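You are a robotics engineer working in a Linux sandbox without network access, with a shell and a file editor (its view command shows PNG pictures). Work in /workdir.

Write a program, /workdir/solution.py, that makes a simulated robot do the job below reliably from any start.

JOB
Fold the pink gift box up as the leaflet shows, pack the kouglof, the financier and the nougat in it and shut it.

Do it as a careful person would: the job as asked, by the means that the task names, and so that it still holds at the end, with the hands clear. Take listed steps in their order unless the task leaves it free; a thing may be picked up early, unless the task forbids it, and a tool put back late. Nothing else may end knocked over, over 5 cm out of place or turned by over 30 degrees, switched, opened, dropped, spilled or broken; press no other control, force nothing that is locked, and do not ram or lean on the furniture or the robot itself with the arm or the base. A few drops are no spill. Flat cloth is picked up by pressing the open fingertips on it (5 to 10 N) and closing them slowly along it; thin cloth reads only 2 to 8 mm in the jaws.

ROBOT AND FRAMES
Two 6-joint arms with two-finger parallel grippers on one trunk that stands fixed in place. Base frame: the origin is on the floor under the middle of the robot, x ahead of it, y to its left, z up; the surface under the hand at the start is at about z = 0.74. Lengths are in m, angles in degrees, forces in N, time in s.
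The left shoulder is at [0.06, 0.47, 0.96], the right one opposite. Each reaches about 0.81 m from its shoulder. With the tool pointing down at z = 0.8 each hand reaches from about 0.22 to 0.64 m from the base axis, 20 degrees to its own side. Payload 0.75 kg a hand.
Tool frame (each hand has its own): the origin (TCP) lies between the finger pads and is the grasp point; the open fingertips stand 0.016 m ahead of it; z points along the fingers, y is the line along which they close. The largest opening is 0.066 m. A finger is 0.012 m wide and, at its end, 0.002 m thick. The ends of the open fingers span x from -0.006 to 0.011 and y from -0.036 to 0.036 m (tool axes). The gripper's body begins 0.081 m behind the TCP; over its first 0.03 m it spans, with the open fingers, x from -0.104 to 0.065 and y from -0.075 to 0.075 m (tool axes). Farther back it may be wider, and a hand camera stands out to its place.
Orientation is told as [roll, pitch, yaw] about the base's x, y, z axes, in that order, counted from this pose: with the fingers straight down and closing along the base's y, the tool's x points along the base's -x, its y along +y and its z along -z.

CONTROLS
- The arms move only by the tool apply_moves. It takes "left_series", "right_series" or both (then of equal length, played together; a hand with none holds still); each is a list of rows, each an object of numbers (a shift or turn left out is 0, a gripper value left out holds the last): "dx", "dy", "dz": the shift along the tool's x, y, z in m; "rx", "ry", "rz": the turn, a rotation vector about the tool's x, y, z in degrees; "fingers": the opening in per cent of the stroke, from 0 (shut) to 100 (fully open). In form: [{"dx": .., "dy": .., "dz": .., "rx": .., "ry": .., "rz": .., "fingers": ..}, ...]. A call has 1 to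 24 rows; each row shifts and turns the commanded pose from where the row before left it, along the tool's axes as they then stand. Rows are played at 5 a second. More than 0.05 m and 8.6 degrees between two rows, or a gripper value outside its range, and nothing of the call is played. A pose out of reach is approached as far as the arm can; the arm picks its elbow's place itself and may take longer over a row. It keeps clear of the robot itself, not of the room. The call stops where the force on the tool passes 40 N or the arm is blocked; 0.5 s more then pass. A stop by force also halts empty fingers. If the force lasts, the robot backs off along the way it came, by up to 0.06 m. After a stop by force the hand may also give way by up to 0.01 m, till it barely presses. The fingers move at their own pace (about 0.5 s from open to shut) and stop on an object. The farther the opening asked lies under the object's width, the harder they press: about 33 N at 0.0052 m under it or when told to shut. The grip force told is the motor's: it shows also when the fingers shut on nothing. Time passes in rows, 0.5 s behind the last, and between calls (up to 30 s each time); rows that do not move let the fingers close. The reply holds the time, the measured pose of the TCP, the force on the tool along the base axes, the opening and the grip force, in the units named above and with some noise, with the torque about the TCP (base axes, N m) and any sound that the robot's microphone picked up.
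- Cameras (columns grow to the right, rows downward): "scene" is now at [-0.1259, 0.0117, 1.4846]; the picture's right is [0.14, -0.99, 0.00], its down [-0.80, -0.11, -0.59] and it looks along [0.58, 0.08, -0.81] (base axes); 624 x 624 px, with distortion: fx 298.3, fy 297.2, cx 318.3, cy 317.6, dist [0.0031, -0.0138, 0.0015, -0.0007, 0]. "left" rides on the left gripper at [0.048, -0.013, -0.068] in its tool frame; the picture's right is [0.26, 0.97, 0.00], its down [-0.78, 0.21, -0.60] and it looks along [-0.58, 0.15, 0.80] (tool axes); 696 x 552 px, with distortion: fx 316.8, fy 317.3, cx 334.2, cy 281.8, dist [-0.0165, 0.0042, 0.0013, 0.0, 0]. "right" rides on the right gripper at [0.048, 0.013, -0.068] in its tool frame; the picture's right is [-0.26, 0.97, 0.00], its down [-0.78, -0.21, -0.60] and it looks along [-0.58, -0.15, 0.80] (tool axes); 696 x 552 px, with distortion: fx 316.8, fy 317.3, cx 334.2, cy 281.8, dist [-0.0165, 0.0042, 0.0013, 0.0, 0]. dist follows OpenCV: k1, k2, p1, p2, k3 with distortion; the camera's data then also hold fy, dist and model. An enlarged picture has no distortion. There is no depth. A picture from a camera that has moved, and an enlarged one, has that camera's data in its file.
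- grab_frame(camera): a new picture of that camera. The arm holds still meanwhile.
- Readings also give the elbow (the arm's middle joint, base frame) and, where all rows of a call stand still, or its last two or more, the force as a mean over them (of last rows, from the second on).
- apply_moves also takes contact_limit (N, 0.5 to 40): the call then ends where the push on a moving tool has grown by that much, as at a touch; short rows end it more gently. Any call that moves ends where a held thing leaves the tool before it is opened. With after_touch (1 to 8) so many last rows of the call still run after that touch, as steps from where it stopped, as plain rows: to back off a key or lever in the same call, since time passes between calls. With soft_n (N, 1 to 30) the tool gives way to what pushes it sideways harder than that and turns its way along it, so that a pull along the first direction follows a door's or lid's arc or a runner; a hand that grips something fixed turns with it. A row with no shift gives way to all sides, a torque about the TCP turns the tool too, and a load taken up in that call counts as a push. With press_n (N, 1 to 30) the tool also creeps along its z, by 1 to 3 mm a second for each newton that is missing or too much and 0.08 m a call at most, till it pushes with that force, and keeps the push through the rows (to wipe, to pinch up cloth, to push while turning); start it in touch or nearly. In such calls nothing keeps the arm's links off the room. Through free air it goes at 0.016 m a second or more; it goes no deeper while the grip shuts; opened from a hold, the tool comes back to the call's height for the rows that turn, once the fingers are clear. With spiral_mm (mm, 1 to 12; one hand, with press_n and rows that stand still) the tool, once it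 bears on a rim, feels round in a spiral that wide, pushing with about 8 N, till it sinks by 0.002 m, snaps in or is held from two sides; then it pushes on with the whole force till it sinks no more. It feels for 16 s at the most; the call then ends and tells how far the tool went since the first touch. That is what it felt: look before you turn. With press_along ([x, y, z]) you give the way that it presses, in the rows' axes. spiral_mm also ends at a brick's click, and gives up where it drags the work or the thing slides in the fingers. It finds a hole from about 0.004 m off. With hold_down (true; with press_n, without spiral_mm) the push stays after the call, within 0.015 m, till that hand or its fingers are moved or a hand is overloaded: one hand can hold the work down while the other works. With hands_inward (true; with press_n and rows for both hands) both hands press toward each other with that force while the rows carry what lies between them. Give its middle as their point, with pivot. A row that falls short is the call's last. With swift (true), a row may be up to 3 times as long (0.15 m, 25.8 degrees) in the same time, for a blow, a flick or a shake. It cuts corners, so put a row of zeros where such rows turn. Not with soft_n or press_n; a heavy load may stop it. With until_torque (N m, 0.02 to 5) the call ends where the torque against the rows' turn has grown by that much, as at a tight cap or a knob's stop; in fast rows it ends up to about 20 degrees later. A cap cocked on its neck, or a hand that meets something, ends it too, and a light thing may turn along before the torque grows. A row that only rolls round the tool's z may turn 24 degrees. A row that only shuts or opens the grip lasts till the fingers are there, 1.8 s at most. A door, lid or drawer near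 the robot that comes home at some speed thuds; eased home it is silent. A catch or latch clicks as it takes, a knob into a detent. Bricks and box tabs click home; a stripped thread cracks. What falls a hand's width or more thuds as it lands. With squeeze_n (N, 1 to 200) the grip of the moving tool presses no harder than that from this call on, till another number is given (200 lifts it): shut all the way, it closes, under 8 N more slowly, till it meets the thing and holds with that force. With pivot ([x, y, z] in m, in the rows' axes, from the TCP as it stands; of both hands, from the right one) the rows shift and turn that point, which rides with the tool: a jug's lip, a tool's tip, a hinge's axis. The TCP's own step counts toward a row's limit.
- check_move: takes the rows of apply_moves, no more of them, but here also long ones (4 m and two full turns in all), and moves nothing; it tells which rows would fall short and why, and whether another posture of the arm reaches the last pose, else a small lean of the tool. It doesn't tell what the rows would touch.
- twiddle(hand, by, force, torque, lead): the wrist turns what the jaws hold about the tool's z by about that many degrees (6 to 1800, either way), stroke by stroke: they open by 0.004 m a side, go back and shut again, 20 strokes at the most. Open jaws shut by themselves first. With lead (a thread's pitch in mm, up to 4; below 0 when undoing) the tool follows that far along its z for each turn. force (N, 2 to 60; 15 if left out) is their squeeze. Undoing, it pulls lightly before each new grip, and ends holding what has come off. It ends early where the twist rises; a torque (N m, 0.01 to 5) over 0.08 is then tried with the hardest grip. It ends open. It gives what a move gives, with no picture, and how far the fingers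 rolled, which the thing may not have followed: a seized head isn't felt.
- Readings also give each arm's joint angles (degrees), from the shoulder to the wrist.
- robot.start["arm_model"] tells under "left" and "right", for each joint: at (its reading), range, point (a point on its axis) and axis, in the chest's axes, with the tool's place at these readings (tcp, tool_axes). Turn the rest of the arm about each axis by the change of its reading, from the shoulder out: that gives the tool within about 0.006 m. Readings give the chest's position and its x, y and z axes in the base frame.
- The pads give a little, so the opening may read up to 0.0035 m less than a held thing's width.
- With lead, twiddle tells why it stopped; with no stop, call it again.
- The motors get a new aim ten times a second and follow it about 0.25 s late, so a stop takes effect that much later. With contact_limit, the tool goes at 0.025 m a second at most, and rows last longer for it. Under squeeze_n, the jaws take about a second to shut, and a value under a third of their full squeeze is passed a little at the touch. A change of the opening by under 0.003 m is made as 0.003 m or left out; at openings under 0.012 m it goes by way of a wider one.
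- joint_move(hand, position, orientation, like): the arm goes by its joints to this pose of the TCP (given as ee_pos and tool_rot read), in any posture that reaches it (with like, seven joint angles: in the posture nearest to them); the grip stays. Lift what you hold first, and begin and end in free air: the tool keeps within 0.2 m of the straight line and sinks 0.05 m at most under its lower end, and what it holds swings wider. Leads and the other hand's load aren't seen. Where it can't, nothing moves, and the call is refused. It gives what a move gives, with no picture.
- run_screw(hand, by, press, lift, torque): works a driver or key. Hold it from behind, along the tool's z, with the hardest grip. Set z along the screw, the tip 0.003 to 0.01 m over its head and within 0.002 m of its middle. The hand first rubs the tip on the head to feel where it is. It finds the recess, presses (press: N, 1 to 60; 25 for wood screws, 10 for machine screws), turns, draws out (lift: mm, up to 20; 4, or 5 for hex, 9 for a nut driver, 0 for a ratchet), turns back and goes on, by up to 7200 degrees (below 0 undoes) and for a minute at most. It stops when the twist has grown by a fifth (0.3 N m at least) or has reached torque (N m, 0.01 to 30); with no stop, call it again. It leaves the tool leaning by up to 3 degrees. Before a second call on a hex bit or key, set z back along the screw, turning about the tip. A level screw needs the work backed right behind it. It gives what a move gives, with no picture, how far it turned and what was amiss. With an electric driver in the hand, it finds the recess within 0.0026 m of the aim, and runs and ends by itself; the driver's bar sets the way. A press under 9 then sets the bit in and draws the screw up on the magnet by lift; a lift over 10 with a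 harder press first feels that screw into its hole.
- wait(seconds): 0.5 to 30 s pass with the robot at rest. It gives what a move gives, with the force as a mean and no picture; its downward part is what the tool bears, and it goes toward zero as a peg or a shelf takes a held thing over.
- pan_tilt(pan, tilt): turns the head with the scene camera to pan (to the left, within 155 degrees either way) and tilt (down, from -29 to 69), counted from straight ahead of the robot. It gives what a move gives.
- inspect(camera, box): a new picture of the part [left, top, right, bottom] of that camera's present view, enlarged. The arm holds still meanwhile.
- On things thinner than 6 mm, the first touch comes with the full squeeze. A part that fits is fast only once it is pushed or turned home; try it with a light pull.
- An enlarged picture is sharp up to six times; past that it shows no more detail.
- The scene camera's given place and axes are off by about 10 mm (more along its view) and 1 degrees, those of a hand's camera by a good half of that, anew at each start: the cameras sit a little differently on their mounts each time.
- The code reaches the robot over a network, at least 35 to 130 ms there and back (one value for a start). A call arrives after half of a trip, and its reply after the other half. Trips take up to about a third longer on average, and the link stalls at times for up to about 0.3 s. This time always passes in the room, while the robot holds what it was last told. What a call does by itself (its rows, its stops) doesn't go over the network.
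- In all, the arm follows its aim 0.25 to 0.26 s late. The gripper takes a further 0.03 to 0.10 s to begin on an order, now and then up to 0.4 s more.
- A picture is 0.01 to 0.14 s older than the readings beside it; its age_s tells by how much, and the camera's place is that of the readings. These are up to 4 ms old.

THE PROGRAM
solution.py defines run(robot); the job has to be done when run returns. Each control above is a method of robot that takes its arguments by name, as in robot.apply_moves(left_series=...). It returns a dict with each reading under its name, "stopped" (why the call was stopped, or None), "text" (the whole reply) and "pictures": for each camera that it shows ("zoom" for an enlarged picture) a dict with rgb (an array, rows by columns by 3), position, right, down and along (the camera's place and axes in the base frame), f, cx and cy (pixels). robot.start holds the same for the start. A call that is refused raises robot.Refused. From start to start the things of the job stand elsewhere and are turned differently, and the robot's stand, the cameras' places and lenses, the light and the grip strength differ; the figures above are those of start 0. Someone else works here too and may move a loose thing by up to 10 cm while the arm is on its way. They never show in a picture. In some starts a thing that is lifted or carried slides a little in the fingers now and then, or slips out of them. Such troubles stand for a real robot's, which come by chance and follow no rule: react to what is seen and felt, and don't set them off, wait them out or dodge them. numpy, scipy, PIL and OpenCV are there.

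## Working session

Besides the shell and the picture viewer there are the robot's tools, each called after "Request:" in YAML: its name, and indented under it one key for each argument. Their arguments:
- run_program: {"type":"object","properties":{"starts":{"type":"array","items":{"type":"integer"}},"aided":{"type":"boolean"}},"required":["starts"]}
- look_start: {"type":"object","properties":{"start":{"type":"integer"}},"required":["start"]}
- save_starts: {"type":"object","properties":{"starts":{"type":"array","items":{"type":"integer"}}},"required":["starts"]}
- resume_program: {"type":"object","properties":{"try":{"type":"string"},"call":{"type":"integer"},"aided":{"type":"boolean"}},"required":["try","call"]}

Start 0 reads:
clock: 0.0
left_ee_pos: [0.3637, 0.2064, 0.9647]
left_tool_rot: [0.8, 0.9, -0.2]
left_ft_force: [-1.1, 0.5, -0.8]
left_moment: [0.01, 0.02, 0.01]
left_finger_gap: 0.0659
left_finger_force: 0.1
left_joint angles: [41.0, 11.2, 0.0, 94.0, 0.0, 76.1, 40.7]
left_elbow: [0.148, 0.3928, 1.2431]
right_ee_pos: [0.3397, -0.0941, 1.0041]
right_tool_rot: [-1.0, 0.8, 0.3]
right_ft_force: [0.7, 0.6, 0.6]
right_moment: [-0.03, -0.07, 0.03]
right_finger_gap: 0.0659
right_finger_force: 0.1
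right_joint angles: [53.3, 23.2, 0.0, 68.4, 0.0, 89.7, 53.0]
right_elbow: [0.163, -0.331, 1.212]
chest position: [0.0, -0.0001, 0.9601]
chest axes: [[1.0, -0.0004, 0.0], [0.0004, 1.0, 0.0], [0.0, 0.0, 1.0]]
head pan, tilt: [8.2, 54.0]
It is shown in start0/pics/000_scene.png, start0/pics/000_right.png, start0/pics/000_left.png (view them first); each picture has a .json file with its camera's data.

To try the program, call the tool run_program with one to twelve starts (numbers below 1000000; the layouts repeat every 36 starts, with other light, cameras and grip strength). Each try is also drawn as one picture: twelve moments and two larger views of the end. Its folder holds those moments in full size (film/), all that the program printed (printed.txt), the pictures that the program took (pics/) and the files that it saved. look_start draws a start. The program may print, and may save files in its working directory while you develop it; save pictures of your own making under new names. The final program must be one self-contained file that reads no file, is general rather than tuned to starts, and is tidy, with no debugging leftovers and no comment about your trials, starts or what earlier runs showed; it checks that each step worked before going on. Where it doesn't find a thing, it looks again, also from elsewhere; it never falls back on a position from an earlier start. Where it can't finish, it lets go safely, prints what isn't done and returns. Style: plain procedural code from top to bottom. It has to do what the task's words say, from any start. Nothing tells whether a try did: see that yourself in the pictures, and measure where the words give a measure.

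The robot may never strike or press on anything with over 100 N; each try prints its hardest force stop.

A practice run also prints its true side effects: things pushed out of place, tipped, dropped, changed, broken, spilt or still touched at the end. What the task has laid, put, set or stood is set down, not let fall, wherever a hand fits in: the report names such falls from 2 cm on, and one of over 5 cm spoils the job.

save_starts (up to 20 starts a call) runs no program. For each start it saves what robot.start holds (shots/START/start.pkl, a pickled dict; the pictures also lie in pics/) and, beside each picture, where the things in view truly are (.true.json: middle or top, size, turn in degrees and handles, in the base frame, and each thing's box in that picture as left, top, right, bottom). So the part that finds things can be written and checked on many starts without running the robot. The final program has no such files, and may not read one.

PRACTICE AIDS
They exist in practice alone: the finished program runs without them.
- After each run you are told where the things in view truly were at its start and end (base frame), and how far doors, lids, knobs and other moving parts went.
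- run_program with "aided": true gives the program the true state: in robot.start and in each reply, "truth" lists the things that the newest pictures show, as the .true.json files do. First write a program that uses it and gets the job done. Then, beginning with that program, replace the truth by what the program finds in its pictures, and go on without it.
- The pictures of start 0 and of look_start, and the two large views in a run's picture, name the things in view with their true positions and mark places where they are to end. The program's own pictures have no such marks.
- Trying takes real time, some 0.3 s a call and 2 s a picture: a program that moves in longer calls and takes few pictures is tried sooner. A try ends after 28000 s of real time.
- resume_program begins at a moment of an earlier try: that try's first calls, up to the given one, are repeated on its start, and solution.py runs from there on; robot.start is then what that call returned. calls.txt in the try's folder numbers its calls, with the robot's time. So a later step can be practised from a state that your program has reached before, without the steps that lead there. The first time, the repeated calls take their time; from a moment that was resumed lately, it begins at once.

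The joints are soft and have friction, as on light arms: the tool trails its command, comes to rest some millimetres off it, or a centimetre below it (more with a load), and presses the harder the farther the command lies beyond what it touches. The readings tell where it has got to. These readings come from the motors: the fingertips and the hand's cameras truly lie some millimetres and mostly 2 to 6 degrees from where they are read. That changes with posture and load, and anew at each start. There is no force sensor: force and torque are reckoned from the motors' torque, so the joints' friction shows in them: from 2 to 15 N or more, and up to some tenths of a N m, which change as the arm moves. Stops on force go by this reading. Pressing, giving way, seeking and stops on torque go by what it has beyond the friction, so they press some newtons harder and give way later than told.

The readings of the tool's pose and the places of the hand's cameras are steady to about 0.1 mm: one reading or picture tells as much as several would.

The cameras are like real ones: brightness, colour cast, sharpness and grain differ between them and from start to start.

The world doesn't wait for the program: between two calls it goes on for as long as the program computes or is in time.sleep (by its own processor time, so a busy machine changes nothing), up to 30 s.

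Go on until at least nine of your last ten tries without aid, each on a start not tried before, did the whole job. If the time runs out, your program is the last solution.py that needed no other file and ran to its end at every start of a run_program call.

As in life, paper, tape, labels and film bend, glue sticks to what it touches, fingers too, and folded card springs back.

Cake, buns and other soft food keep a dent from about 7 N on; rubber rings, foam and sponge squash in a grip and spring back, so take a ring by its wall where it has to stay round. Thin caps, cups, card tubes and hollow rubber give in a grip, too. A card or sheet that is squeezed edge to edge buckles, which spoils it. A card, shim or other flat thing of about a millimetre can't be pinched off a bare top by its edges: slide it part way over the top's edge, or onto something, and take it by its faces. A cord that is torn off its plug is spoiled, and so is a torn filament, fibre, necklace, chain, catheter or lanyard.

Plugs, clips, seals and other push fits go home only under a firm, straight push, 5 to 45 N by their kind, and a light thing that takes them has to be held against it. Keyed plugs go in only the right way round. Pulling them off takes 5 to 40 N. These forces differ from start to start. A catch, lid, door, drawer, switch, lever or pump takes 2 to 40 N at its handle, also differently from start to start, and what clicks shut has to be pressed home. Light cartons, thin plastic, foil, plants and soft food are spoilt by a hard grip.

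```bash
cd /workdir; ls -laR . | head -60; cat start0/pics/*.json; nproc; free -g; python3 -V; pip list 2>/dev/null
```

```text
.:
total 16
drwxr-xr-x  4 agent agent 4096 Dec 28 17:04 .
drwxr-xr-x 22 root  root  4096 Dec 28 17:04 ..
drwxr-xr-x  2 agent agent 4096 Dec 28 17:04 pics
drwxr-xr-x  3 agent agent 4096 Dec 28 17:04 start0

./pics:
total 8
drwxr-xr-x 2 agent agent 4096 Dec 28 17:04 .
drwxr-xr-x 4 agent agent 4096 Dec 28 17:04 ..

./start0:
total 12
drwxr-xr-x 3 agent agent 4096 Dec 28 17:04 .
drwxr-xr-x 4 agent agent 4096 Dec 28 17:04 ..
drwxr-xr-x 2 agent agent 4096 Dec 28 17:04 pics

./start0/pics:
total 1416
drwxr-xr-x 2 agent agent   4096 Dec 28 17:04 .
drwxr-xr-x 3 agent agent   4096 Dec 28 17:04 ..
-rw-r--r-- 1 agent agent    273 Jan  1  1970 000_left.json
-rw-r--r-- 1 agent agent 452937 Jan  1  1970 000_left.png
-rw-r--r-- 1 agent agent    274 Jan  1  1970 000_right.json
-rw-r--r-- 1 agent agent 442574 Jan  1  1970 000_right.png
-rw-r--r-- 1 agent agent    275 Jan  1  1970 000_scene.json
-rw-r--r-- 1 agent agent 525684 Jan  1  1970 000_scene.png
{"position": [0.3166, 0.1931, 1.0326], "right": [-0.2537, 0.9671, 0.0165], "down": [0.7847, 0.1958, 0.5881], "along": [0.5655, 0.1621, -0.8086], "f": 316.8, "cx": 334.2, "cy": 281.8, "fy": 317.3, "dist": [-0.0165, 0.0042, 0.0013, 0.0, 0], "model": "radial", "age_s": 0.024}{"position": [0.2927, -0.0812, 1.0726], "right": [0.2498, 0.968, -0.0205], "down": [0.7844, -0.1899, 0.5904], "along": [0.5677, -0.1636, -0.8069], "f": 316.8, "cx": 334.2, "cy": 281.8, "fy": 317.3, "dist": [-0.0165, 0.0042, 0.0013, 0.0, 0], "model": "radial", "age_s": 0.03}{"position": [-0.1259, 0.0117, 1.4846], "right": [0.1414, -0.99, 0.0], "down": [-0.801, -0.1144, -0.5876], "along": [0.5817, 0.0831, -0.8091], "f": 298.3, "cx": 318.3, "cy": 317.6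, "fy": 297.2, "dist": [0.0031, -0.0138, 0.0015, -0.0007, 0], "model": "radial", "age_s": 0.056}2
               total        used        free      shared  buff/cache   available
Mem:               3           0           3           0           0           3
Swap:              0           0           0
Python 3.13.15
```

View /workdir/start0/pics/000_scene.png

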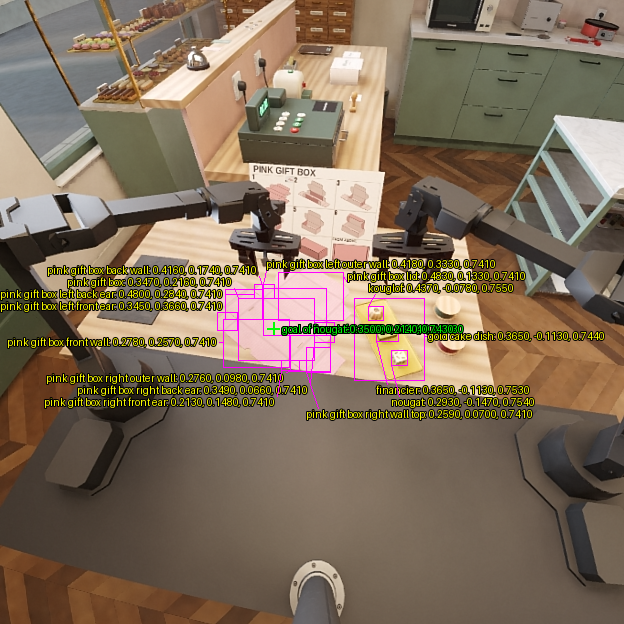

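View /workdir/start0/pics/000_right.png

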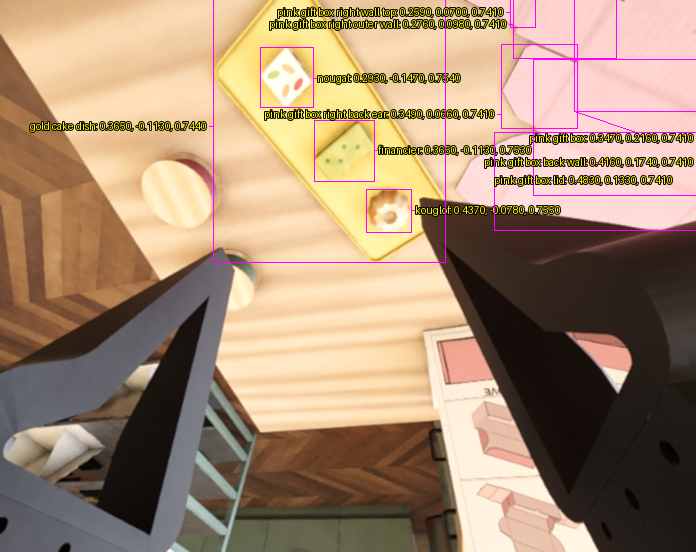

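View /workdir/start0/pics/000_left.png

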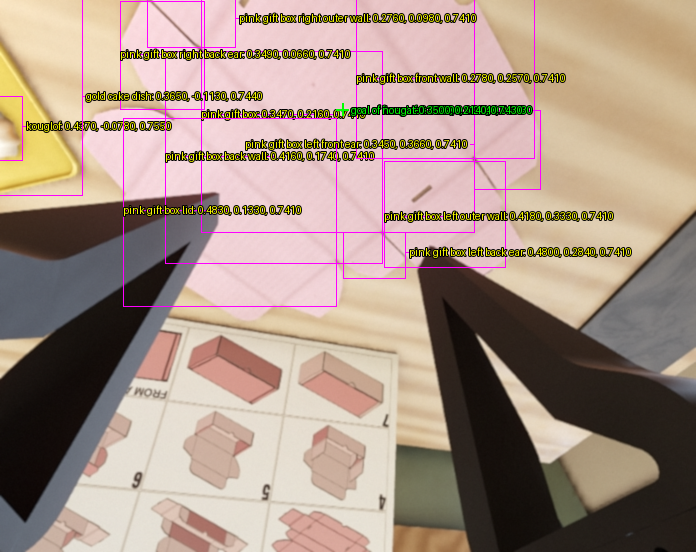

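Request:
save_starts:
  starts: [0,1,2,3,4,5,6,7,8,9,10,11,12,13,14,15,16,17,18,19]

```text
shots/0: start.pkl, pics/000_scene.true.json, pics/000_right.true.json, pics/000_left.true.json
shots/1: start.pkl, pics/000_scene.true.json, pics/000_right.true.json, pics/000_left.true.json
shots/2: start.pkl, pics/000_scene.true.json, pics/000_right.true.json, pics/000_left.true.json
shots/3: start.pkl, pics/000_scene.true.json, pics/000_right.true.json, pics/000_left.true.json
shots/4: start.pkl, pics/000_scene.true.json, pics/000_right.true.json, pics/000_left.true.json
shots/5: start.pkl, pics/000_scene.true.json, pics/000_right.true.json, pics/000_left.true.json
shots/6: start.pkl, pics/000_scene.true.json, pics/000_right.true.json, pics/000_left.true.json
shots/7: start.pkl, pics/000_scene.true.json, pics/000_right.true.json, pics/000_left.true.json
shots/8: start.pkl, pics/000_scene.true.json, pics/000_right.true.json, pics/000_left.true.json
shots/9: start.pkl, pics/000_scene.true.json, pics/000_right.true.json, pics/000_left.true.json
shots/10: start.pkl, pics/000_scene.true.json, pics/000_right.true.json, pics/000_left.true.json
shots/11: start.pkl, pics/000_scene.true.json, pics/000_right.true.json, pics/000_left.true.json
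shots/12: start.pkl, pics/000_scene.true.json, pics/000_right.true.json, pics/000_left.true.json
shots/13: start.pkl, pics/000_scene.true.json, pics/000_right.true.json, pics/000_left.true.json
shots/14: start.pkl, pics/000_scene.true.json, pics/000_right.true.json, pics/000_left.true.json
shots/15: start.pkl, pics/000_scene.true.json, pics/000_right.true.json, pics/000_left.true.json
shots/16: start.pkl, pics/000_scene.true.json, pics/000_right.true.json, pics/000_left.true.json
shots/17: start.pkl, pics/000_scene.true.json, pics/000_right.true.json, pics/000_left.true.json
shots/18: start.pkl, pics/000_scene.true.json, pics/000_right.true.json, pics/000_left.true.json
shots/19: start.pkl, pics/000_scene.true.json, pics/000_right.true.json, pics/000_left.true.json
```

```bash
cd /workdir; cat > solution.py <<'E'
def run(robot):
    print({k:v for k,v in robot.start.items() if k not in('pictures',)})
    print(dir(robot))
    r=robot.inspect(camera='scene',box=[240,150,400,310])
    print(r['text'])
    r=robot.inspect(camera='scene',box=[200,250,380,400])
    r=robot.inspect(camera='left',box=[20,300,420,552])
E
```

```text
(no output)
```

Request:
run_program:
  starts: [0]
  aided: true

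```text
start 0: the program ran to its end; ended at 0 s after 3 calls; force stops 0; side effects: none; picture: runs/002_start0/film.png
truly, at the start (base frame, m): pink gift box middle [0.347, 0.216, 0.741], turned -121.0 degrees; kouglof middle [0.437, -0.078, 0.755], turned 116.0 degrees; pink gift box inside top [0.35, 0.214, 0.743], turned -121.0 degrees; financier middle [0.365, -0.113, 0.753], turned 116.0 degrees; nougat middle [0.293, -0.147, 0.754], turned 116.0 degrees; pink gift box back wall middle [0.416, 0.174, 0.741], turned to -0.0 degrees (shut 90.0, open 0.0); pink gift box front wall middle [0.278, 0.257, 0.741], turned to 0.0 degrees (shut 90.0, open 0.0); pink gift box right outer wall middle [0.276, 0.098, 0.741], turned to -0.0 degrees (shut 90.0, open 0.0); pink gift box right back ear middle [0.349, 0.066, 0.741], turned to 0.0 degrees (shut 90.0, open 0.0); pink gift box lid middle [0.483, 0.133, 0.741], turned to -0.0 degrees (shut 90.0, open 0.0); gold cake dish middle [0.365, -0.113, 0.744], turned 116.0 degrees; pink gift box left outer wall middle [0.418, 0.333, 0.741], turned to -0.0 degrees (shut 90.0, open 0.0); pink gift box left back ear middle [0.48, 0.284, 0.741], turned to 0.0 degrees (shut 90.0, open 0.0); pink gift box right front ear middle [0.213, 0.148, 0.741], turned to -0.0 degrees (shut 90.0, open 0.0); pink gift box left front ear middle [0.345, 0.366, 0.741], turned to -0.0 degrees (shut 90.0, open 0.0); pink gift box right wall top middle [0.259, 0.07, 0.741], turned to -0.0 degrees (shut 90.0, open 0.0)
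truly, at the end (base frame, m): pink gift box middle [0.347, 0.216, 0.741], turned -121.0 degrees; kouglof middle [0.437, -0.078, 0.755], turned 116.0 degrees; pink gift box inside top [0.35, 0.214, 0.743], turned -121.0 degrees; financier middle [0.365, -0.113, 0.753], turned 116.0 degrees; nougat middle [0.293, -0.147, 0.754], turned 116.0 degrees; pink gift box back wall middle [0.416, 0.174, 0.741], turned to -0.0 degrees (shut 90.0, open 0.0); pink gift box front wall middle [0.278, 0.257, 0.741], turned to 0.0 degrees (shut 90.0, open 0.0); pink gift box right outer wall middle [0.276, 0.098, 0.741], turned to -0.0 degrees (shut 90.0, open 0.0); pink gift box right back ear middle [0.349, 0.066, 0.741], turned to 0.0 degrees (shut 90.0, open 0.0); gold cake dish middle [0.365, -0.113, 0.744], turned 116.0 degrees; pink gift box lid middle [0.483, 0.133, 0.741], turned to -0.0 degrees (shut 90.0, open 0.0); pink gift box left outer wall middle [0.418, 0.333, 0.741], turned to -0.0 degrees (shut 90.0, open 0.0); pink gift box left back ear middle [0.48, 0.284, 0.741], turned to 0.0 degrees (shut 90.0, open 0.0); pink gift box right front ear middle [0.213, 0.148, 0.741], turned to -0.0 degrees (shut 90.0, open 0.0); pink gift box left front ear middle [0.345, 0.366, 0.741], turned to -0.0 degrees (shut 90.0, open 0.0); pink gift box right wall top middle [0.259, 0.07, 0.741], turned to -0.0 degrees (shut 90.0, open 0.0)
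truly, parts that move: pink gift box back wall turns from 90 (shut) to 0 (open) degrees: -0 at the start, -0 to -0 on the way, -0 at the end; pink gift box front wall turns from 90 (shut) to 0 (open) degrees: 0 at the start, 0 to 0 on the way, 0 at the end; pink gift box right outer wall turns from 90 (shut) to 0 (open) degrees: -0 at the start, -0 to -0 on the way, -0 at the end; pink gift box right back ear turns from 90 (shut) to 0 (open) degrees: 0 at the start, 0 to 0 on the way, 0 at the end; pink gift box lid turns from 90 (shut) to 0 (open) degrees: -0 at the start, -0 to -0 on the way, -0 at the end; pink gift box left outer wall turns from 90 (shut) to 0 (open) degrees: -0 at the start, -0 to -0 on the way, -0 at the end; pink gift box left back ear turns from 90 (shut) to 0 (open) degrees: 0 at the start, 0 to 0 on the way, 0 at the end; pink gift box right front ear turns from 90 (shut) to 0 (open) degrees: -0 at the start, -0 to -0 on the way, -0 at the end
turns', 'axis': [-0.86, 0.52, 0.0], 'pivot': [0.223, 0.168, 0.741], 'now': -0.0, 'shut_open': [90.0, 0.0]}, {'name': 'pink gift box left front ear', 'centre': [0.345, 0.366, 0.741], 'handles': [[0.357, 0.378, 0.741]], 'moves': 'turns', 'axis': [0.86, -0.52, 0.0], 'pivot': [0.331, 0.347, 0.741], 'now': -0.0, 'shut_open': [90.0, 0.0]}, {'name': 'pink gift box right wall top', 'centre': [0.259, 0.07, 0.741], 'moves': 'turns', 'axis': [-0.86, 0.52, 0.0], 'pivot': [0.261, 0.073, 0.741], 'now': -0.0, 'shut_open': [90.0, 0.0]}], 'arm_model': {'left': {'at': [40.99, 11.2, 0.0, 93.95, -0.02, 76.07, 40.74], 'range': [[-175.0, 175.0], [-104.0, 70.0], [0.0, 0.0], [2.0, 178.0], [-175.0, 175.0], [-105.0, 126.0], [-175.0, 175.0]], 'point': [[0.06, 0.47, -0.048], [0.06, 0.47, 0.0], [0.06, 0.47, 0.0], [0.1481, 0.3935, 0.2827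], [0.2938, 0.2669, 0.2305], [0.3667, 0.2036, 0.2043], [0.365, 0.2051, 0.0996]], 'axis': [[0.0, 0.0, -1.0], [0.6559, 0.7549, 0.0], [0.0, 0.0, 0.0], [0.6559, 0.7549, 0.0], [-0.7286, 0.6331, 0.2613], [0.6559, 0.7548, 0.0003], [0.0158, -0.0142, 0.9998]], 'slides': [False, False, False, False, False, False, False], 'tcp': [0.3636, 0.2064, 0.0046], 'tool_axes': [[-0.9999, 0.0034, 0.0151], [0.0036, 0.9999, 0.0142], [-0.015, 0.0142, -0.9998]]}, 'right': {'at': [53.34, 23.22, 0.0, 68.4, 0.05, 89.65, 52.99], 'range': [[-175.0, 175.0], [-104.0, 70.0], [0.0, 0.0], [2.0, 178.0], [-175.0, 175.0], [-105.0, 126.0], [-175.0, 175.0]], 'point': [[0.06, -0.47, -0.0481], [0.06, -0.47, 0.0], [0.06, -0.47, 0.0], [0.1633, -0.3312, 0.2522], [0.2827, -0.1708, 0.2465], [0.3424, -0.0906, 0.2437], [0.3409, -0.0925, 0.139]], 'axis': [[0.0, 0.0, 1.0], [-0.8022, 0.5971, 0.0], [0.0, 0.0, 0.0], [-0.8022, 0.5971, 0.0], [0.5968, 0.8019, -0.0283], [-0.8022, 0.5971, 0.0009], [-0.014, -0.0173, -0.9998]], 'slides': [False, False, False, False, False, False, False], 'tcp': [0.3396, -0.0941, 0.044], 'tool_axes': [[-0.9999, -0.0052, 0.0133], [-0.0054, 0.9998, -0.0172], [-0.0132, -0.0173, -0.9998]]}}}
['Refused', '__class__', '__delattr__', '__dict__', '__dir__', '__doc__', '__eq__', '__firstlineno__', '__format__', '__ge__', '__getattr__', '__getattribute__', '__getstate__', '__gt__', '__hash__', '__init__', '__init_subclass__', '__le__', '__lt__', '__module__', '__ne__', '__new__', '__reduce__', '__reduce_ex__', '__repr__', '__setattr__', '__sizeof__', '__static_attributes__', '__str__', '__subclasshook__', '__weakref__', '_answer', '_n', 'start']
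3.87 times; it has an f, cx and cy of its own
```

```bash
cd /workdir; ls -R runs | head -50; cat runs/002_start0/printed.txt | head -c 9000; echo; cat shots/0/pics/000_scene.true.json
```

```text
runs:
002_start0

runs/002_start0:
calls.txt
film
film.png
pics
printed.txt
solution.py

runs/002_start0/film:
00_0s.png
01_0s.png
02_0s.png
03_0s.png
04_0s.png
05_0s.png
06_0s.png
07_0s.png
08_0s.png
09_0s.png
10_0s.png
11_0s.png

runs/002_start0/pics:
000_left.json
000_left.png
000_right.json
000_right.png
000_scene.json
000_scene.png
001_zoom.json
001_zoom.png
002_zoom.json
002_zoom.png
003_zoom.json
003_zoom.png
{'stopped': None, 'text': 'clock: 0.0\nleft_ee_pos: [0.3637, 0.2064, 0.9647]\nleft_tool_rot: [0.8, 0.9, -0.2]\nleft_ft_force: [-1.1, 0.5, -0.8]\nleft_moment: [0.01, 0.02, 0.01]\nleft_finger_gap: 0.0659\nleft_finger_force: 0.1\nleft_joint angles: [41.0, 11.2, 0.0, 94.0, 0.0, 76.1, 40.7]\nleft_elbow: [0.148, 0.3928, 1.2431]\nright_ee_pos: [0.3397, -0.0941, 1.0041]\nright_tool_rot: [-1.0, 0.8, 0.3]\nright_ft_force: [0.7, 0.6, 0.6]\nright_moment: [-0.03, -0.07, 0.03]\nright_finger_gap: 0.0659\nright_finger_force: 0.1\nright_joint angles: [53.3, 23.2, 0.0, 68.4, 0.0, 89.7, 53.0]\nright_elbow: [0.163, -0.331, 1.212]\nchest position: [0.0, -0.0001, 0.9601]\nchest axes: [[1.0, -0.0004, 0.0], [0.0004, 1.0, 0.0], [0.0, 0.0, 1.0]]\nhead pan, tilt: [8.2, 54.0]', 'clock': 0.0, 'left_ee_pos': [0.3637, 0.2064, 0.9647], 'left_tool_rot': [0.8, 0.9, -0.2], 'left_ft_force': [-1.1, 0.5, -0.8], 'left_moment': [0.01, 0.02, 0.01], 'left_finger_gap': 0.0659, 'left_finger_force': 0.1, 'left_joint angles': [41.0, 11.2, 0.0, 94.0, 0.0, 76.1, 40.7], 'left_elbow': [0.148, 0.3928, 1.2431], 'right_ee_pos': [0.3397, -0.0941, 1.0041], 'right_tool_rot': [-1.0, 0.8, 0.3], 'right_ft_force': [0.7, 0.6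, 0.6], 'right_moment': [-0.03, -0.07, 0.03], 'right_finger_gap': 0.0659, 'right_finger_force': 0.1, 'right_joint angles': [53.3, 23.2, 0.0, 68.4, 0.0, 89.7, 53.0], 'right_elbow': [0.163, -0.331, 1.212], 'chest position': [0.0, -0.0001, 0.9601], 'chest axes': [[1.0, -0.0004, 0.0], [0.0004, 1.0, 0.0], [0.0, 0.0, 1.0]], 'head pan, tilt': [8.2, 54.0], 'truth': [{'name': 'pink gift box', 'centre': [0.347, 0.216, 0.741], 'size': [0.216, 0.103, 0.003], 'yaw': -121.0, 'tilt': 0, 'foot_top_z': [0.74, 0.743]}, {'name': 'kouglof', 'centre': [0.437, -0.078, 0.755], 'size': [0.046, 0.046, 0.023], 'yaw': 116.0, 'tilt': 0, 'foot_top_z': [0.744, 0.767]}, {'name': 'pink gift box inside', 'top': [0.35, 0.214, 0.743], 'size': [0.172, 0.076], 'yaw': -121.0}, {'name': 'financier', 'centre': [0.365, -0.113, 0.753], 'size': [0.056, 0.028, 0.018], 'yaw': 116.0, 'tilt': 0, 'foot_top_z': [0.744, 0.762]}, {'name': 'nougat', 'centre': [0.293, -0.147, 0.754], 'size': [0.032, 0.032, 0.021], 'yaw': 116.0, 'tilt': 0, 'foot_top_z': [0.744, 0.765]}, {'name': 'pink gift box back wall', 'centre': [0.416, 0.174, 0.741], 'moves': 'turns', 'axis': [-0.52, -0.86, 0.0], 'pivot': [0.391, 0.189, 0.741], 'now': -0.0, 'shut_open': [90.0, 0.0]}, {'name': 'pink gift box front wall', 'centre': [0.278, 0.257, 0.741], 'moves': 'turns', 'axis': [0.52, 0.86, 0.0], 'pivot': [0.303, 0.242, 0.741], 'now': 0.0, 'shut_open': [90.0, 0.0]}, {'name': 'pink gift box right outer wall', 'centre': [0.276, 0.098, 0.741], 'moves': 'turns', 'axis': [-0.86, 0.52, 0.0], 'pivot': [0.291, 0.123, 0.741], 'now': -0.0, 'shut_open': [90.0, 0.0]}, {'name': 'pink gift box right back ear', 'centre': [0.349, 0.066, 0.741], 'handles': [[0.336, 0.053, 0.741]], 'moves': 'turns', 'axis': [-0.86, 0.52, 0.0], 'pivot': [0.362, 0.084, 0.741], 'now': 0.0,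 'shut_open': [90.0, 0.0]}, {'name': 'pink gift box lid', 'centre': [0.483, 0.133, 0.741], 'moves': 'turns', 'axis': [-0.52, -0.86, 0.0], 'pivot': [0.44, 0.159, 0.741], 'now': -0.0, 'shut_open': [90.0, 0.0]}, {'name': 'gold cake dish', 'centre': [0.365, -0.113, 0.744], 'size': [0.11, 0.26, 0.008], 'yaw': 116.0, 'tilt': 0, 'foot_top_z': [0.74, 0.748]}, {'name': 'pink gift box left outer wall', 'centre': [0.418, 0.333, 0.741], 'moves': 'turns', 'axis': [0.86, -0.52, 0.0], 'pivot': [0.403, 0.308, 0.741], 'now': -0.0, 'shut_open': [90.0, 0.0]}, {'name': 'pink gift box left back ear', 'centre': [0.48, 0.284, 0.741], 'handles': [[0.486, 0.3, 0.741]], 'moves': 'turns', 'axis': [0.86, -0.52, 0.0], 'pivot': [0.471, 0.263, 0.741], 'now': 0.0, 'shut_open': [90.0, 0.0]}, {'name': 'pink gift box right front ear', 'centre': [0.213, 0.148, 0.741], 'handles': [[0.208, 0.131, 0.741]], 'moves': 'turns', 'axis': [-0.86, 0.52, 0.0], 'pivot': [0.223, 0.168, 0.741], 'now': -0.0, 'shut_open': [90.0, 0.0]}, {'name': 'pink gift box left front ear', 'centre': [0.345, 0.366, 0.741], 'handles': [[0.357, 0.378, 0.741]], 'moves': 'turns', 'axis': [0.86, -0.52, 0.0], 'pivot': [0.331, 0.347, 0.741], 'now': -0.0, 'shut_open': [90.0, 0.0]}, {'name': 'pink gift box right wall top', 'centre': [0.259, 0.07, 0.741], 'moves': 'turns', 'axis': [-0.86, 0.52, 0.0], 'pivot': [0.261, 0.073, 0.741], 'now': -0.0, 'shut_open': [90.0, 0.0]}], 'arm_model': {'left': {'at': [40.99, 11.2, 0.0, 93.95, -0.02, 76.07, 40.74], 'range': [[-175.0, 175.0], [-104.0, 70.0], [0.0, 0.0], [2.0, 178.0], [-175.0, 175.0], [-105.0, 126.0], [-175.0, 175.0]], 'point': [[0.06, 0.47, -0.048], [0.06, 0.47, 0.0], [0.06, 0.47, 0.0], [0.1481, 0.3935, 0.2827], [0.2938, 0.2669, 0.2305], [0.3667, 0.2036, 0.2043], [0.365, 0.2051, 0.0996]], 'axis': [[0.0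, 0.0, -1.0], [0.6559, 0.7549, 0.0], [0.0, 0.0, 0.0], [0.6559, 0.7549, 0.0], [-0.7286, 0.6331, 0.2613], [0.6559, 0.7548, 0.0003], [0.0158, -0.0142, 0.9998]], 'slides': [False, False, False, False, False, False, False], 'tcp': [0.3636, 0.2064, 0.0046], 'tool_axes': [[-0.9999, 0.0034, 0.0151], [0.0036, 0.9999, 0.0142], [-0.015, 0.0142, -0.9998]]}, 'right': {'at': [53.34, 23.22, 0.0, 68.4, 0.05, 89.65, 52.99], 'range': [[-175.0, 175.0], [-104.0, 70.0], [0.0, 0.0], [2.0, 178.0], [-175.0, 175.0], [-105.0, 126.0], [-175.0, 175.0]], 'point': [[0.06, -0.47, -0.0481], [0.06, -0.47, 0.0], [0.06, -0.47, 0.0], [0.1633, -0.3312, 0.2522], [0.2827, -0.1708, 0.2465], [0.3424, -0.0906, 0.2437], [0.3409, -0.0925, 0.139]], 'axis': [[0.0, 0.0, 1.0], [-0.8022, 0.5971, 0.0], [0.0, 0.0, 0.0], [-0.8022, 0.5971, 0.0], [0.5968, 0.8019, -0.0283], [-0.8022, 0.5971, 0.0009], [-0.014, -0.0173, -0.9998]], 'slides': [False, False, False, False, False, False, False], 'tcp': [0.3396, -0.0941, 0.044], 'tool_axes': [[-0.9999, -0.0052, 0.0133], [-0.0054, 0.9998, -0.0172], [-0.0132, -0.0173, -0.9998]]}}}
['Refused', '__class__', '__delattr__', '__dict__', '__dir__', '__doc__', '__eq__', '__firstlineno__', '__format__', '__ge__', '__getattr__', '__getattribute__', '__getstate__', '__gt__', '__hash__', '__init__', '__init_subclass__', '__le__', '__lt__', '__module__', '__ne__', '__new__', '__reduce__', '__reduce_ex__', '__repr__', '__setattr__', '__sizeof__', '__static_attributes__', '__str__', '__subclasshook__', '__weakref__', '_answer', '_n', 'start']
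3.87 times; it has an f, cx and cy of its own

{"time_s": 0.0, "things": [{"name": "pink gift box", "centre": [0.347, 0.216, 0.741], "size": [0.216, 0.103, 0.003], "yaw": -121.0, "tilt": 0, "foot_top_z": [0.74, 0.743], "box": [238, 298, 314, 360]}, {"name": "kouglof", "centre": [0.437, -0.078, 0.755], "size": [0.046, 0.046, 0.023], "yaw": 116.0, "tilt": 0, "foot_top_z": [0.744, 0.767], "box": [368, 306, 383, 320]}, {"name": "pink gift box inside", "top": [0.35, 0.214, 0.743], "size": [0.172, 0.076], "yaw": -121.0}, {"name": "financier", "centre": [0.365, -0.113, 0.753], "size": [0.056, 0.028, 0.018], "yaw": 116.0, "tilt": 0, "foot_top_z": [0.744, 0.762], "box": [376, 327, 398, 341]}, {"name": "nougat", "centre": [0.293, -0.147, 0.754], "size": [0.032, 0.032, 0.021], "yaw": 116.0, "tilt": 0, "foot_top_z": [0.744, 0.765], "box": [391, 350, 407, 365]}, {"name": "pink gift box back wall", "centre": [0.416, 0.174, 0.741], "moves": "turns", "axis": [-0.52, -0.86, 0.0], "pivot": [0.391, 0.189, 0.741], "now": -0.0, "shut_open": [90.0, 0.0], "box": [263, 288, 326, 335]}, {"name": "pink gift box front wall", "centre": [0.278, 0.257, 0.741], "moves": "turns", "axis": [0.52, 0.86, 0.0], "pivot": [0.303, 0.242, 0.741], "now": 0.0, "shut_open": [90.0, 0.0], "box": [223, 319, 289, 367]}, {"name": "pink gift box right outer wall", "centre": [0.276, 0.098, 0.741], "moves": "turns", "axis": [-0.86, 0.52, 0.0], "pivot": [0.291, 0.123, 0.741], "now": -0.0, "shut_open": [90.0, 0.0], "box": [290, 335, 330, 371]}, {"name": "pink gift box right back ear", "centre": [0.349, 0.066, 0.741], "handles": [[0.336, 0.053, 0.741]], "moves": "turns", "axis": [-0.86, 0.52, 0.0], "pivot": [0.362, 0.084, 0.741], "now": 0.0, "shut_open": [90.0, 0.0], "box": [314, 322, 334, 342]}, {"name": "pink gift box lid",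 "centre": [0.483, 0.133, 0.741], "moves": "turns", "axis": [-0.52, -0.86, 0.0], "pivot": [0.44, 0.159, 0.741], "now": -0.0, "shut_open": [90.0, 0.0], "box": [278, 272, 343, 320]}, {"name": "gold cake dish", "centre": [0.365, -0.113, 0.744], "size": [0.11, 0.26, 0.008], "yaw": 116.0, "tilt": 0, "foot_top_z": [0.74, 0.748], "box": [354, 298, 424, 380]}, {"name": "pink gift box left outer wall", "centre": [0.418, 0.333, 0.741], "moves": "turns", "axis": [0.86, -0.52, 0.0], "pivot": [0.403, 0.308, 0.741], "now": -0.0, "shut_open": [90.0, 0.0], "box": [225, 289, 262, 319]}, {"name": "pink gift box left back ear", "centre": [0.48, 0.284, 0.741], "handles": [[0.486, 0.3, 0.741]], "moves": "turns", "axis": [0.86, -0.52, 0.0], "pivot": [0.471, 0.263, 0.741], "now": 0.0, "shut_open": [90.0, 0.0], "box": [254, 284, 274, 298]}, {"name": "pink gift box right front ear", "centre": [0.213, 0.148, 0.741], "handles": [[0.208, 0.131, 0.741]], "moves": "turns", "axis": [-0.86, 0.52, 0.0], "pivot": [0.223, 0.168, 0.741], "now": -0.0, "shut_open": [90.0, 0.0], "box": [281, 360, 299, 370]}, {"name": "pink gift box left front ear", "centre": [0.345, 0.366, 0.741], "handles": [[0.357, 0.378, 0.741]], "moves": "turns", "axis": [0.86, -0.52, 0.0], "pivot": [0.331, 0.347, 0.741], "now": -0.0, "shut_open": [90.0, 0.0], "box": [217, 312, 237, 330]}, {"name": "pink gift box right wall top", "centre": [0.259, 0.07, 0.741], "moves": "turns", "axis": [-0.86, 0.52, 0.0], "pivot": [0.261, 0.073, 0.741], "now": -0.0, "shut_open": [90.0, 0.0], "box": [306, 347, 330, 372]}]}
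```

View /workdir/runs/002_start0/pics/001_zoom.png

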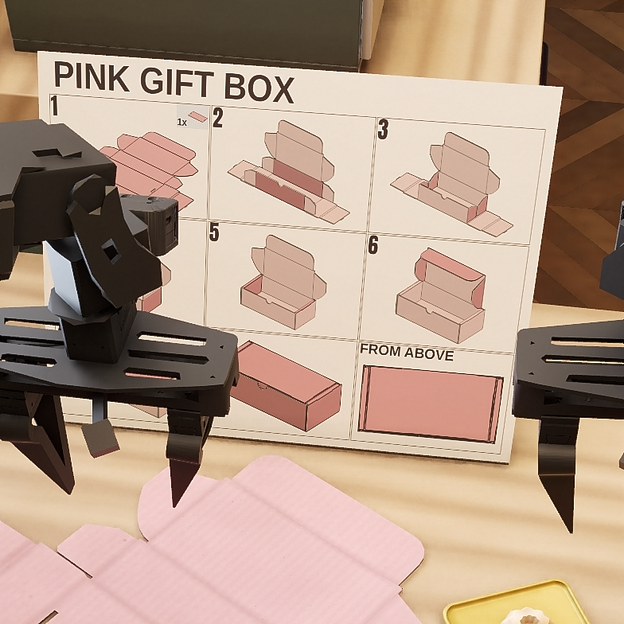

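View /workdir/runs/002_start0/pics/002_zoom.png

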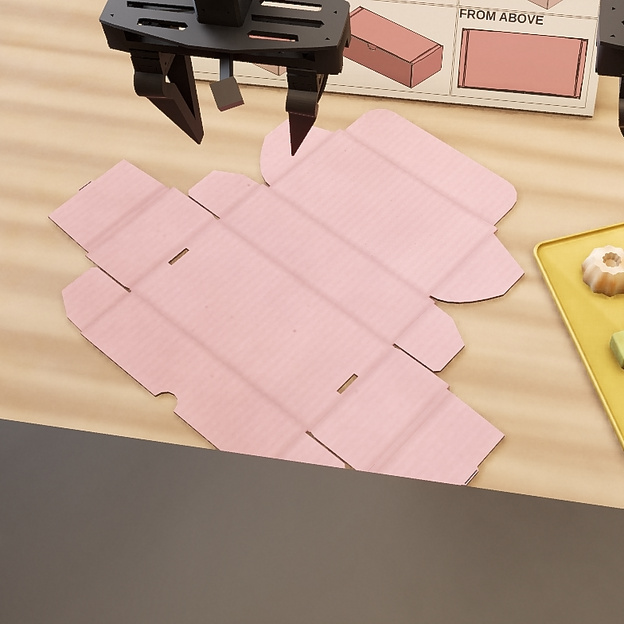

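View /workdir/runs/002_start0/film.png

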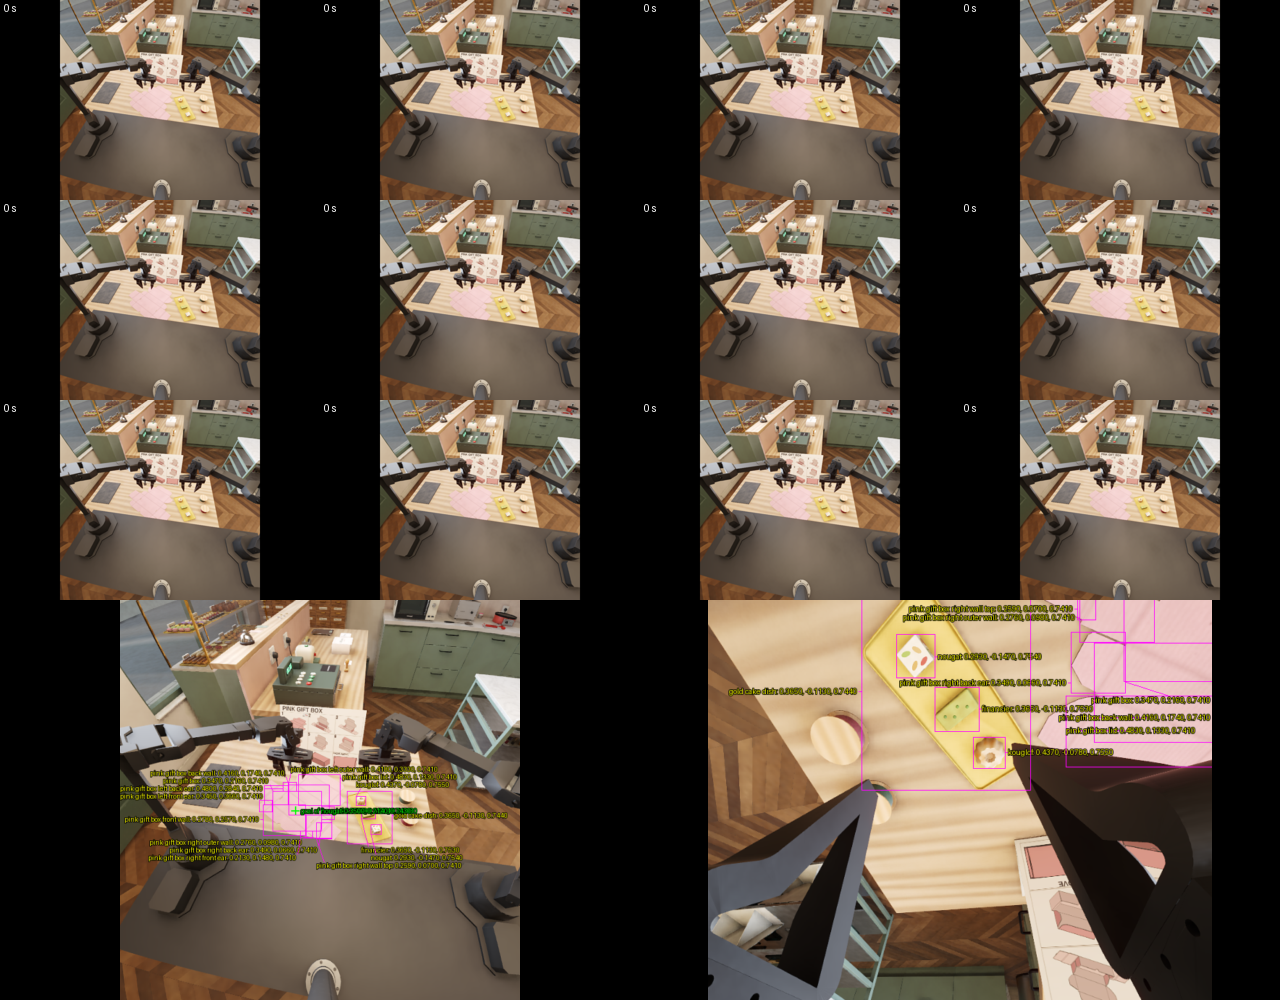

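```bash
cd /workdir; cat > /tmp/m.py <<'E'
import json,pickle,numpy as np
from PIL import Image
ims=[]
for s in range(20):
    t=json.load(open(f'shots/{s}/pics/000_scene.true.json'))['things']
    d={x['name']:x for x in t}
    p=pickle.load(open(f'shots/{s}/start.pkl','rb'))
    print(s,[ (n.replace('pink gift ',''),d[n]['centre'],d[n].get('size'),d[n].get('yaw')) for n in d if 'yaw' in d[n] and 'centre' in d[n]], p['head pan, tilt'],p['chest position'])
    im=Image.fromarray(p['pictures']['scene']['rgb']).crop((112,130,512,430))
    ims.append(im)
W=Image.new('RGB',(400*4,300*5))
for i,im in enumerate(ims): W.paste(im,(400*(i%4),300*(i//4)))
W.save('/tmp/all.png')
E
python3 /tmp/m.py
```

```text
0 [('box', [0.347, 0.216, 0.741], [0.216, 0.103, 0.003], -121.0), ('kouglof', [0.437, -0.078, 0.755], [0.046, 0.046, 0.023], 116.0), ('financier', [0.365, -0.113, 0.753], [0.056, 0.028, 0.018], 116.0), ('nougat', [0.293, -0.147, 0.754], [0.032, 0.032, 0.021], 116.0), ('gold cake dish', [0.365, -0.113, 0.744], [0.11, 0.26, 0.008], 116.0)] [8.2, 54.0] [0.0, -0.0001, 0.9601]
1 [('box', [0.319, 0.148, 0.741], [0.216, 0.103, 0.003], -77.0), ('kouglof', [0.486, -0.208, 0.755], [0.046, 0.046, 0.023], 110.0), ('financier', [0.41, -0.235, 0.753], [0.056, 0.028, 0.018], 110.0), ('nougat', [0.335, -0.262, 0.754], [0.032, 0.032, 0.021], 110.0), ('gold cake dish', [0.41, -0.235, 0.744], [0.11, 0.26, 0.008], 110.0)] [-11.1, 46.3] [0.0001, -0.0001, 0.96]
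2 [('box', [0.326, 0.11, 0.741], [0.216, 0.103, 0.003], -89.0), ('kouglof', [0.592, -0.219, 0.755], [0.046, 0.046, 0.023], 97.0), ('financier', [0.513, -0.229, 0.753], [0.056, 0.028, 0.018], 97.0), ('nougat', [0.433, -0.24, 0.754], [0.032, 0.032, 0.021], 97.0)] [1.5, 50.6] [-0.0, -0.0, 0.9599]
3 [('box', [0.305, 0.18, 0.741], [0.216, 0.103, 0.003], -99.0), ('kouglof', [0.383, -0.097, 0.755], [0.046, 0.046, 0.023], -81.0), ('financier', [0.462, -0.085, 0.753], [0.056, 0.028, 0.018], -81.0), ('nougat', [0.541, -0.073, 0.754], [0.032, 0.032, 0.021], -81.0), ('gold cake dish', [0.462, -0.085, 0.744], [0.11, 0.26, 0.008], -81.0)] [5.7, 62.9] [0.0, 0.0, 0.9601]
4 [('box', [0.347, 0.188, 0.741], [0.216, 0.103, 0.003], -55.0), ('kouglof', [0.324, -0.228, 0.755], [0.046, 0.046, 0.023], -92.0), ('financier', [0.404, -0.231, 0.753], [0.056, 0.028, 0.018], -92.0), ('nougat', [0.484, -0.234, 0.754], [0.032, 0.032, 0.021], -92.0), ('gold cake dish', [0.404, -0.231, 0.744], [0.11, 0.26, 0.008], -92.0)] [6.8, 51.7] [0.0001, 0.0, 0.9601]
5 [('box', [0.388, 0.157, 0.741], [0.216, 0.103, 0.003], -80.0), ('kouglof', [0.633, -0.145, 0.755], [0.046, 0.046, 0.023], 98.0), ('financier', [0.554, -0.155, 0.753], [0.056, 0.028, 0.018], 98.0), ('nougat', [0.475, -0.166, 0.754], [0.032, 0.032, 0.021], 98.0), ('twine spool', [0.585, -0.34, 0.757], [0.072, 0.072, 0.034], 180.0), ('gold cake dish', [0.554, -0.155, 0.744], [0.11, 0.26, 0.008], 98.0)] [-1.8, 52.2] [-0.0001, 0.0, 0.9597]
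6 [('box', [0.376, 0.142, 0.741], [0.216, 0.103, 0.003], -71.0), ('kouglof', [0.492, -0.235, 0.755], [0.046, 0.046, 0.023], 97.0), ('financier', [0.412, -0.244, 0.753], [0.056, 0.028, 0.018], 97.0), ('nougat', [0.333, -0.254, 0.754], [0.032, 0.032, 0.021], 97.0), ('gold cake dish', [0.412, -0.244, 0.744], [0.11, 0.26, 0.008], 97.0), ('twine spool', [0.535, -0.44, 0.757], [0.072, 0.072, 0.034], 180.0)] [-10.5, 44.9] [0.0, 0.0001, 0.9602]
7 [('box', [0.244, 0.147, 0.741], [0.216, 0.103, 0.003], -112.0), ('kouglof', [0.436, -0.186, 0.755], [0.046, 0.046, 0.023], 107.0), ('financier', [0.36, -0.209, 0.753], [0.056, 0.028, 0.018], 107.0), ('nougat', [0.283, -0.232, 0.754], [0.032, 0.032, 0.021], 107.0), ('gold cake dish', [0.36, -0.209, 0.744], [0.11, 0.26, 0.008], 107.0), ('twine spool', [0.315, -0.44, 0.757], [0.072, 0.072, 0.034], 180.0)] [5.0, 54.1] [-0.0001, -0.0, 0.96]
8 [('box', [0.377, 0.146, 0.741], [0.216, 0.103, 0.003], -91.0), ('kouglof', [0.586, -0.151, 0.755], [0.046, 0.046, 0.023], 110.0), ('financier', [0.51, -0.178, 0.753], [0.056, 0.028, 0.018], 110.0), ('nougat', [0.435, -0.205, 0.754], [0.032, 0.032, 0.021], 110.0)] [0.4, 59.8] [0.0001, 0.0, 0.9601]
9 [('box', [0.247, 0.174, 0.741], [0.216, 0.103, 0.003], -94.0), ('kouglof', [0.383, -0.118, 0.755], [0.046, 0.046, 0.023], -92.0), ('financier', [0.463, -0.121, 0.753], [0.056, 0.028, 0.018], -92.0), ('nougat', [0.543, -0.124, 0.754], [0.032, 0.032, 0.021], -92.0), ('leaflet', [0.712, 0.209, 0.873], [0.42, 0.193, 0.265], -92.0), ('gold cake dish', [0.463, -0.121, 0.744], [0.11, 0.26, 0.008], -92.0)] [3.1, 49.9] [-0.0001, -0.0001, 0.9599]
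10 [('box', [0.218, 0.032, 0.741], [0.216, 0.103, 0.003], -80.0), ('kouglof', [0.492, -0.294, 0.755], [0.046, 0.046, 0.023], 64.0), ('financier', [0.42, -0.259, 0.753], [0.056, 0.028, 0.018], 64.0), ('nougat', [0.348, -0.224, 0.754], [0.032, 0.032, 0.021], 64.0), ('twine spool', [0.315, -0.44, 0.757], [0.072, 0.072, 0.034], 180.0), ('gold cake dish', [0.42, -0.259, 0.744], [0.11, 0.26, 0.008], 64.0)] [-7.6, 59.2] [-0.0001, 0.0, 0.9601]
11 [('box', [0.318, 0.246, 0.741], [0.216, 0.103, 0.003], -98.0), ('kouglof', [0.568, -0.216, 0.755], [0.046, 0.046, 0.023], 14.0), ('financier', [0.548, -0.138, 0.753], [0.056, 0.028, 0.018], 14.0), ('nougat', [0.528, -0.061, 0.754], [0.032, 0.032, 0.021], 14.0), ('gold cake dish', [0.548, -0.138, 0.744], [0.11, 0.26, 0.008], 14.0), ('twine spool', [0.535, -0.34, 0.757], [0.072, 0.072, 0.034], 180.0)] [0.0, 59.8] [-0.0001, -0.0001, 0.9599]
12 [('box', [0.285, 0.036, 0.741], [0.216, 0.103, 0.003], -77.0), ('kouglof', [0.525, -0.321, 0.755], [0.046, 0.046, 0.023], 7.0), ('financier', [0.515, -0.241, 0.753], [0.056, 0.028, 0.018], 7.0), ('nougat', [0.505, -0.162, 0.754], [0.032, 0.032, 0.021], 7.0), ('gold cake dish', [0.515, -0.241, 0.744], [0.11, 0.26, 0.008], 7.0), ('twine spool', [0.365, -0.44, 0.757], [0.072, 0.072, 0.034], 180.0)] [0.2, 63.8] [-0.0002, 0.0001, 0.96]
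13 [('box', [0.455, 0.234, 0.741], [0.216, 0.103, 0.003], -52.0), ('kouglof', [0.574, -0.133, 0.755], [0.046, 0.046, 0.023], 65.0), ('financier', [0.502, -0.099, 0.753], [0.056, 0.028, 0.018], 65.0), ('nougat', [0.43, -0.064, 0.754], [0.032, 0.032, 0.021], 65.0), ('gold cake dish', [0.502, -0.099, 0.744], [0.11, 0.26, 0.008], 65.0), ('twine spool', [0.465, -0.29, 0.757], [0.072, 0.072, 0.034], 180.0)] [7.3, 56.6] [0.0001, -0.0001, 0.9601]
14 [('box', [0.346, 0.164, 0.741], [0.216, 0.103, 0.003], -97.0), ('kouglof', [0.529, -0.226, 0.755], [0.046, 0.046, 0.023], -2.0), ('financier', [0.531, -0.146, 0.753], [0.056, 0.028, 0.018], -2.0), ('nougat', [0.534, -0.066, 0.754], [0.032, 0.032, 0.021], -2.0)] [10.6, 55.4] [0.0001, -0.0001, 0.96]
15 [('box', [0.313, 0.247, 0.741], [0.216, 0.103, 0.003], -62.0), ('kouglof', [0.359, -0.097, 0.755], [0.046, 0.046, 0.023], -84.0), ('financier', [0.439, -0.088, 0.753], [0.056, 0.028, 0.018], -84.0), ('nougat', [0.518, -0.079, 0.754], [0.032, 0.032, 0.021], -84.0), ('gold cake dish', [0.439, -0.088, 0.744], [0.11, 0.26, 0.008], -84.0)] [21.7, 66.2] [-0.0003, 0.0001, 0.9599]
16 [('box', [0.381, 0.31, 0.741], [0.216, 0.103, 0.003], -92.0), ('kouglof', [0.471, -0.126, 0.755], [0.046, 0.046, 0.023], 70.0), ('financier', [0.396, -0.099, 0.753], [0.056, 0.028, 0.018], 70.0), ('nougat', [0.321, -0.072, 0.754], [0.032, 0.032, 0.021], 70.0), ('gold cake dish', [0.396, -0.099, 0.744], [0.11, 0.26, 0.008], 70.0), ('twine spool', [0.415, -0.29, 0.757], [0.072, 0.072, 0.034], 180.0)] [1.6, 58.6] [0.0001, -0.0, 0.96]
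17 [('box', [0.264, 0.135, 0.741], [0.216, 0.103, 0.003], -117.0), ('kouglof', [0.421, -0.178, 0.755], [0.046, 0.046, 0.023], 116.0), ('financier', [0.349, -0.213, 0.753], [0.056, 0.028, 0.018], 116.0), ('nougat', [0.277, -0.248, 0.754], [0.032, 0.032, 0.021], 116.0), ('gold cake dish', [0.349, -0.213, 0.744], [0.11, 0.26, 0.008], 116.0)] [4.3, 52.4] [0.0001, -0.0001, 0.96]
18 [('box', [0.353, 0.27, 0.741], [0.216, 0.103, 0.003], -114.0), ('kouglof', [0.333, -0.068, 0.755], [0.046, 0.046, 0.023], -97.0), ('financier', [0.412, -0.077, 0.753], [0.056, 0.028, 0.018], -97.0), ('nougat', [0.492, -0.086, 0.754], [0.032, 0.032, 0.021], -97.0), ('gold cake dish', [0.412, -0.077, 0.744], [0.11, 0.26, 0.008], -97.0)] [4.8, 54.7] [-0.0, -0.0001, 0.96]
19 [('box', [0.295, 0.251, 0.741], [0.216, 0.103, 0.003], -100.0), ('kouglof', [0.461, -0.163, 0.755], [0.046, 0.046, 0.023], 53.0), ('financier', [0.398, -0.114, 0.753], [0.056, 0.028, 0.018], 53.0), ('nougat', [0.334, -0.066, 0.754], [0.032, 0.032, 0.021], 53.0), ('gold cake dish', [0.398, -0.114, 0.744], [0.11, 0.26, 0.008], 53.0), ('twine spool', [0.435, -0.29, 0.757], [0.072, 0.072, 0.034], 180.0)] [10.0, 64.2] [0.0, 0.0001, 0.9601]
```

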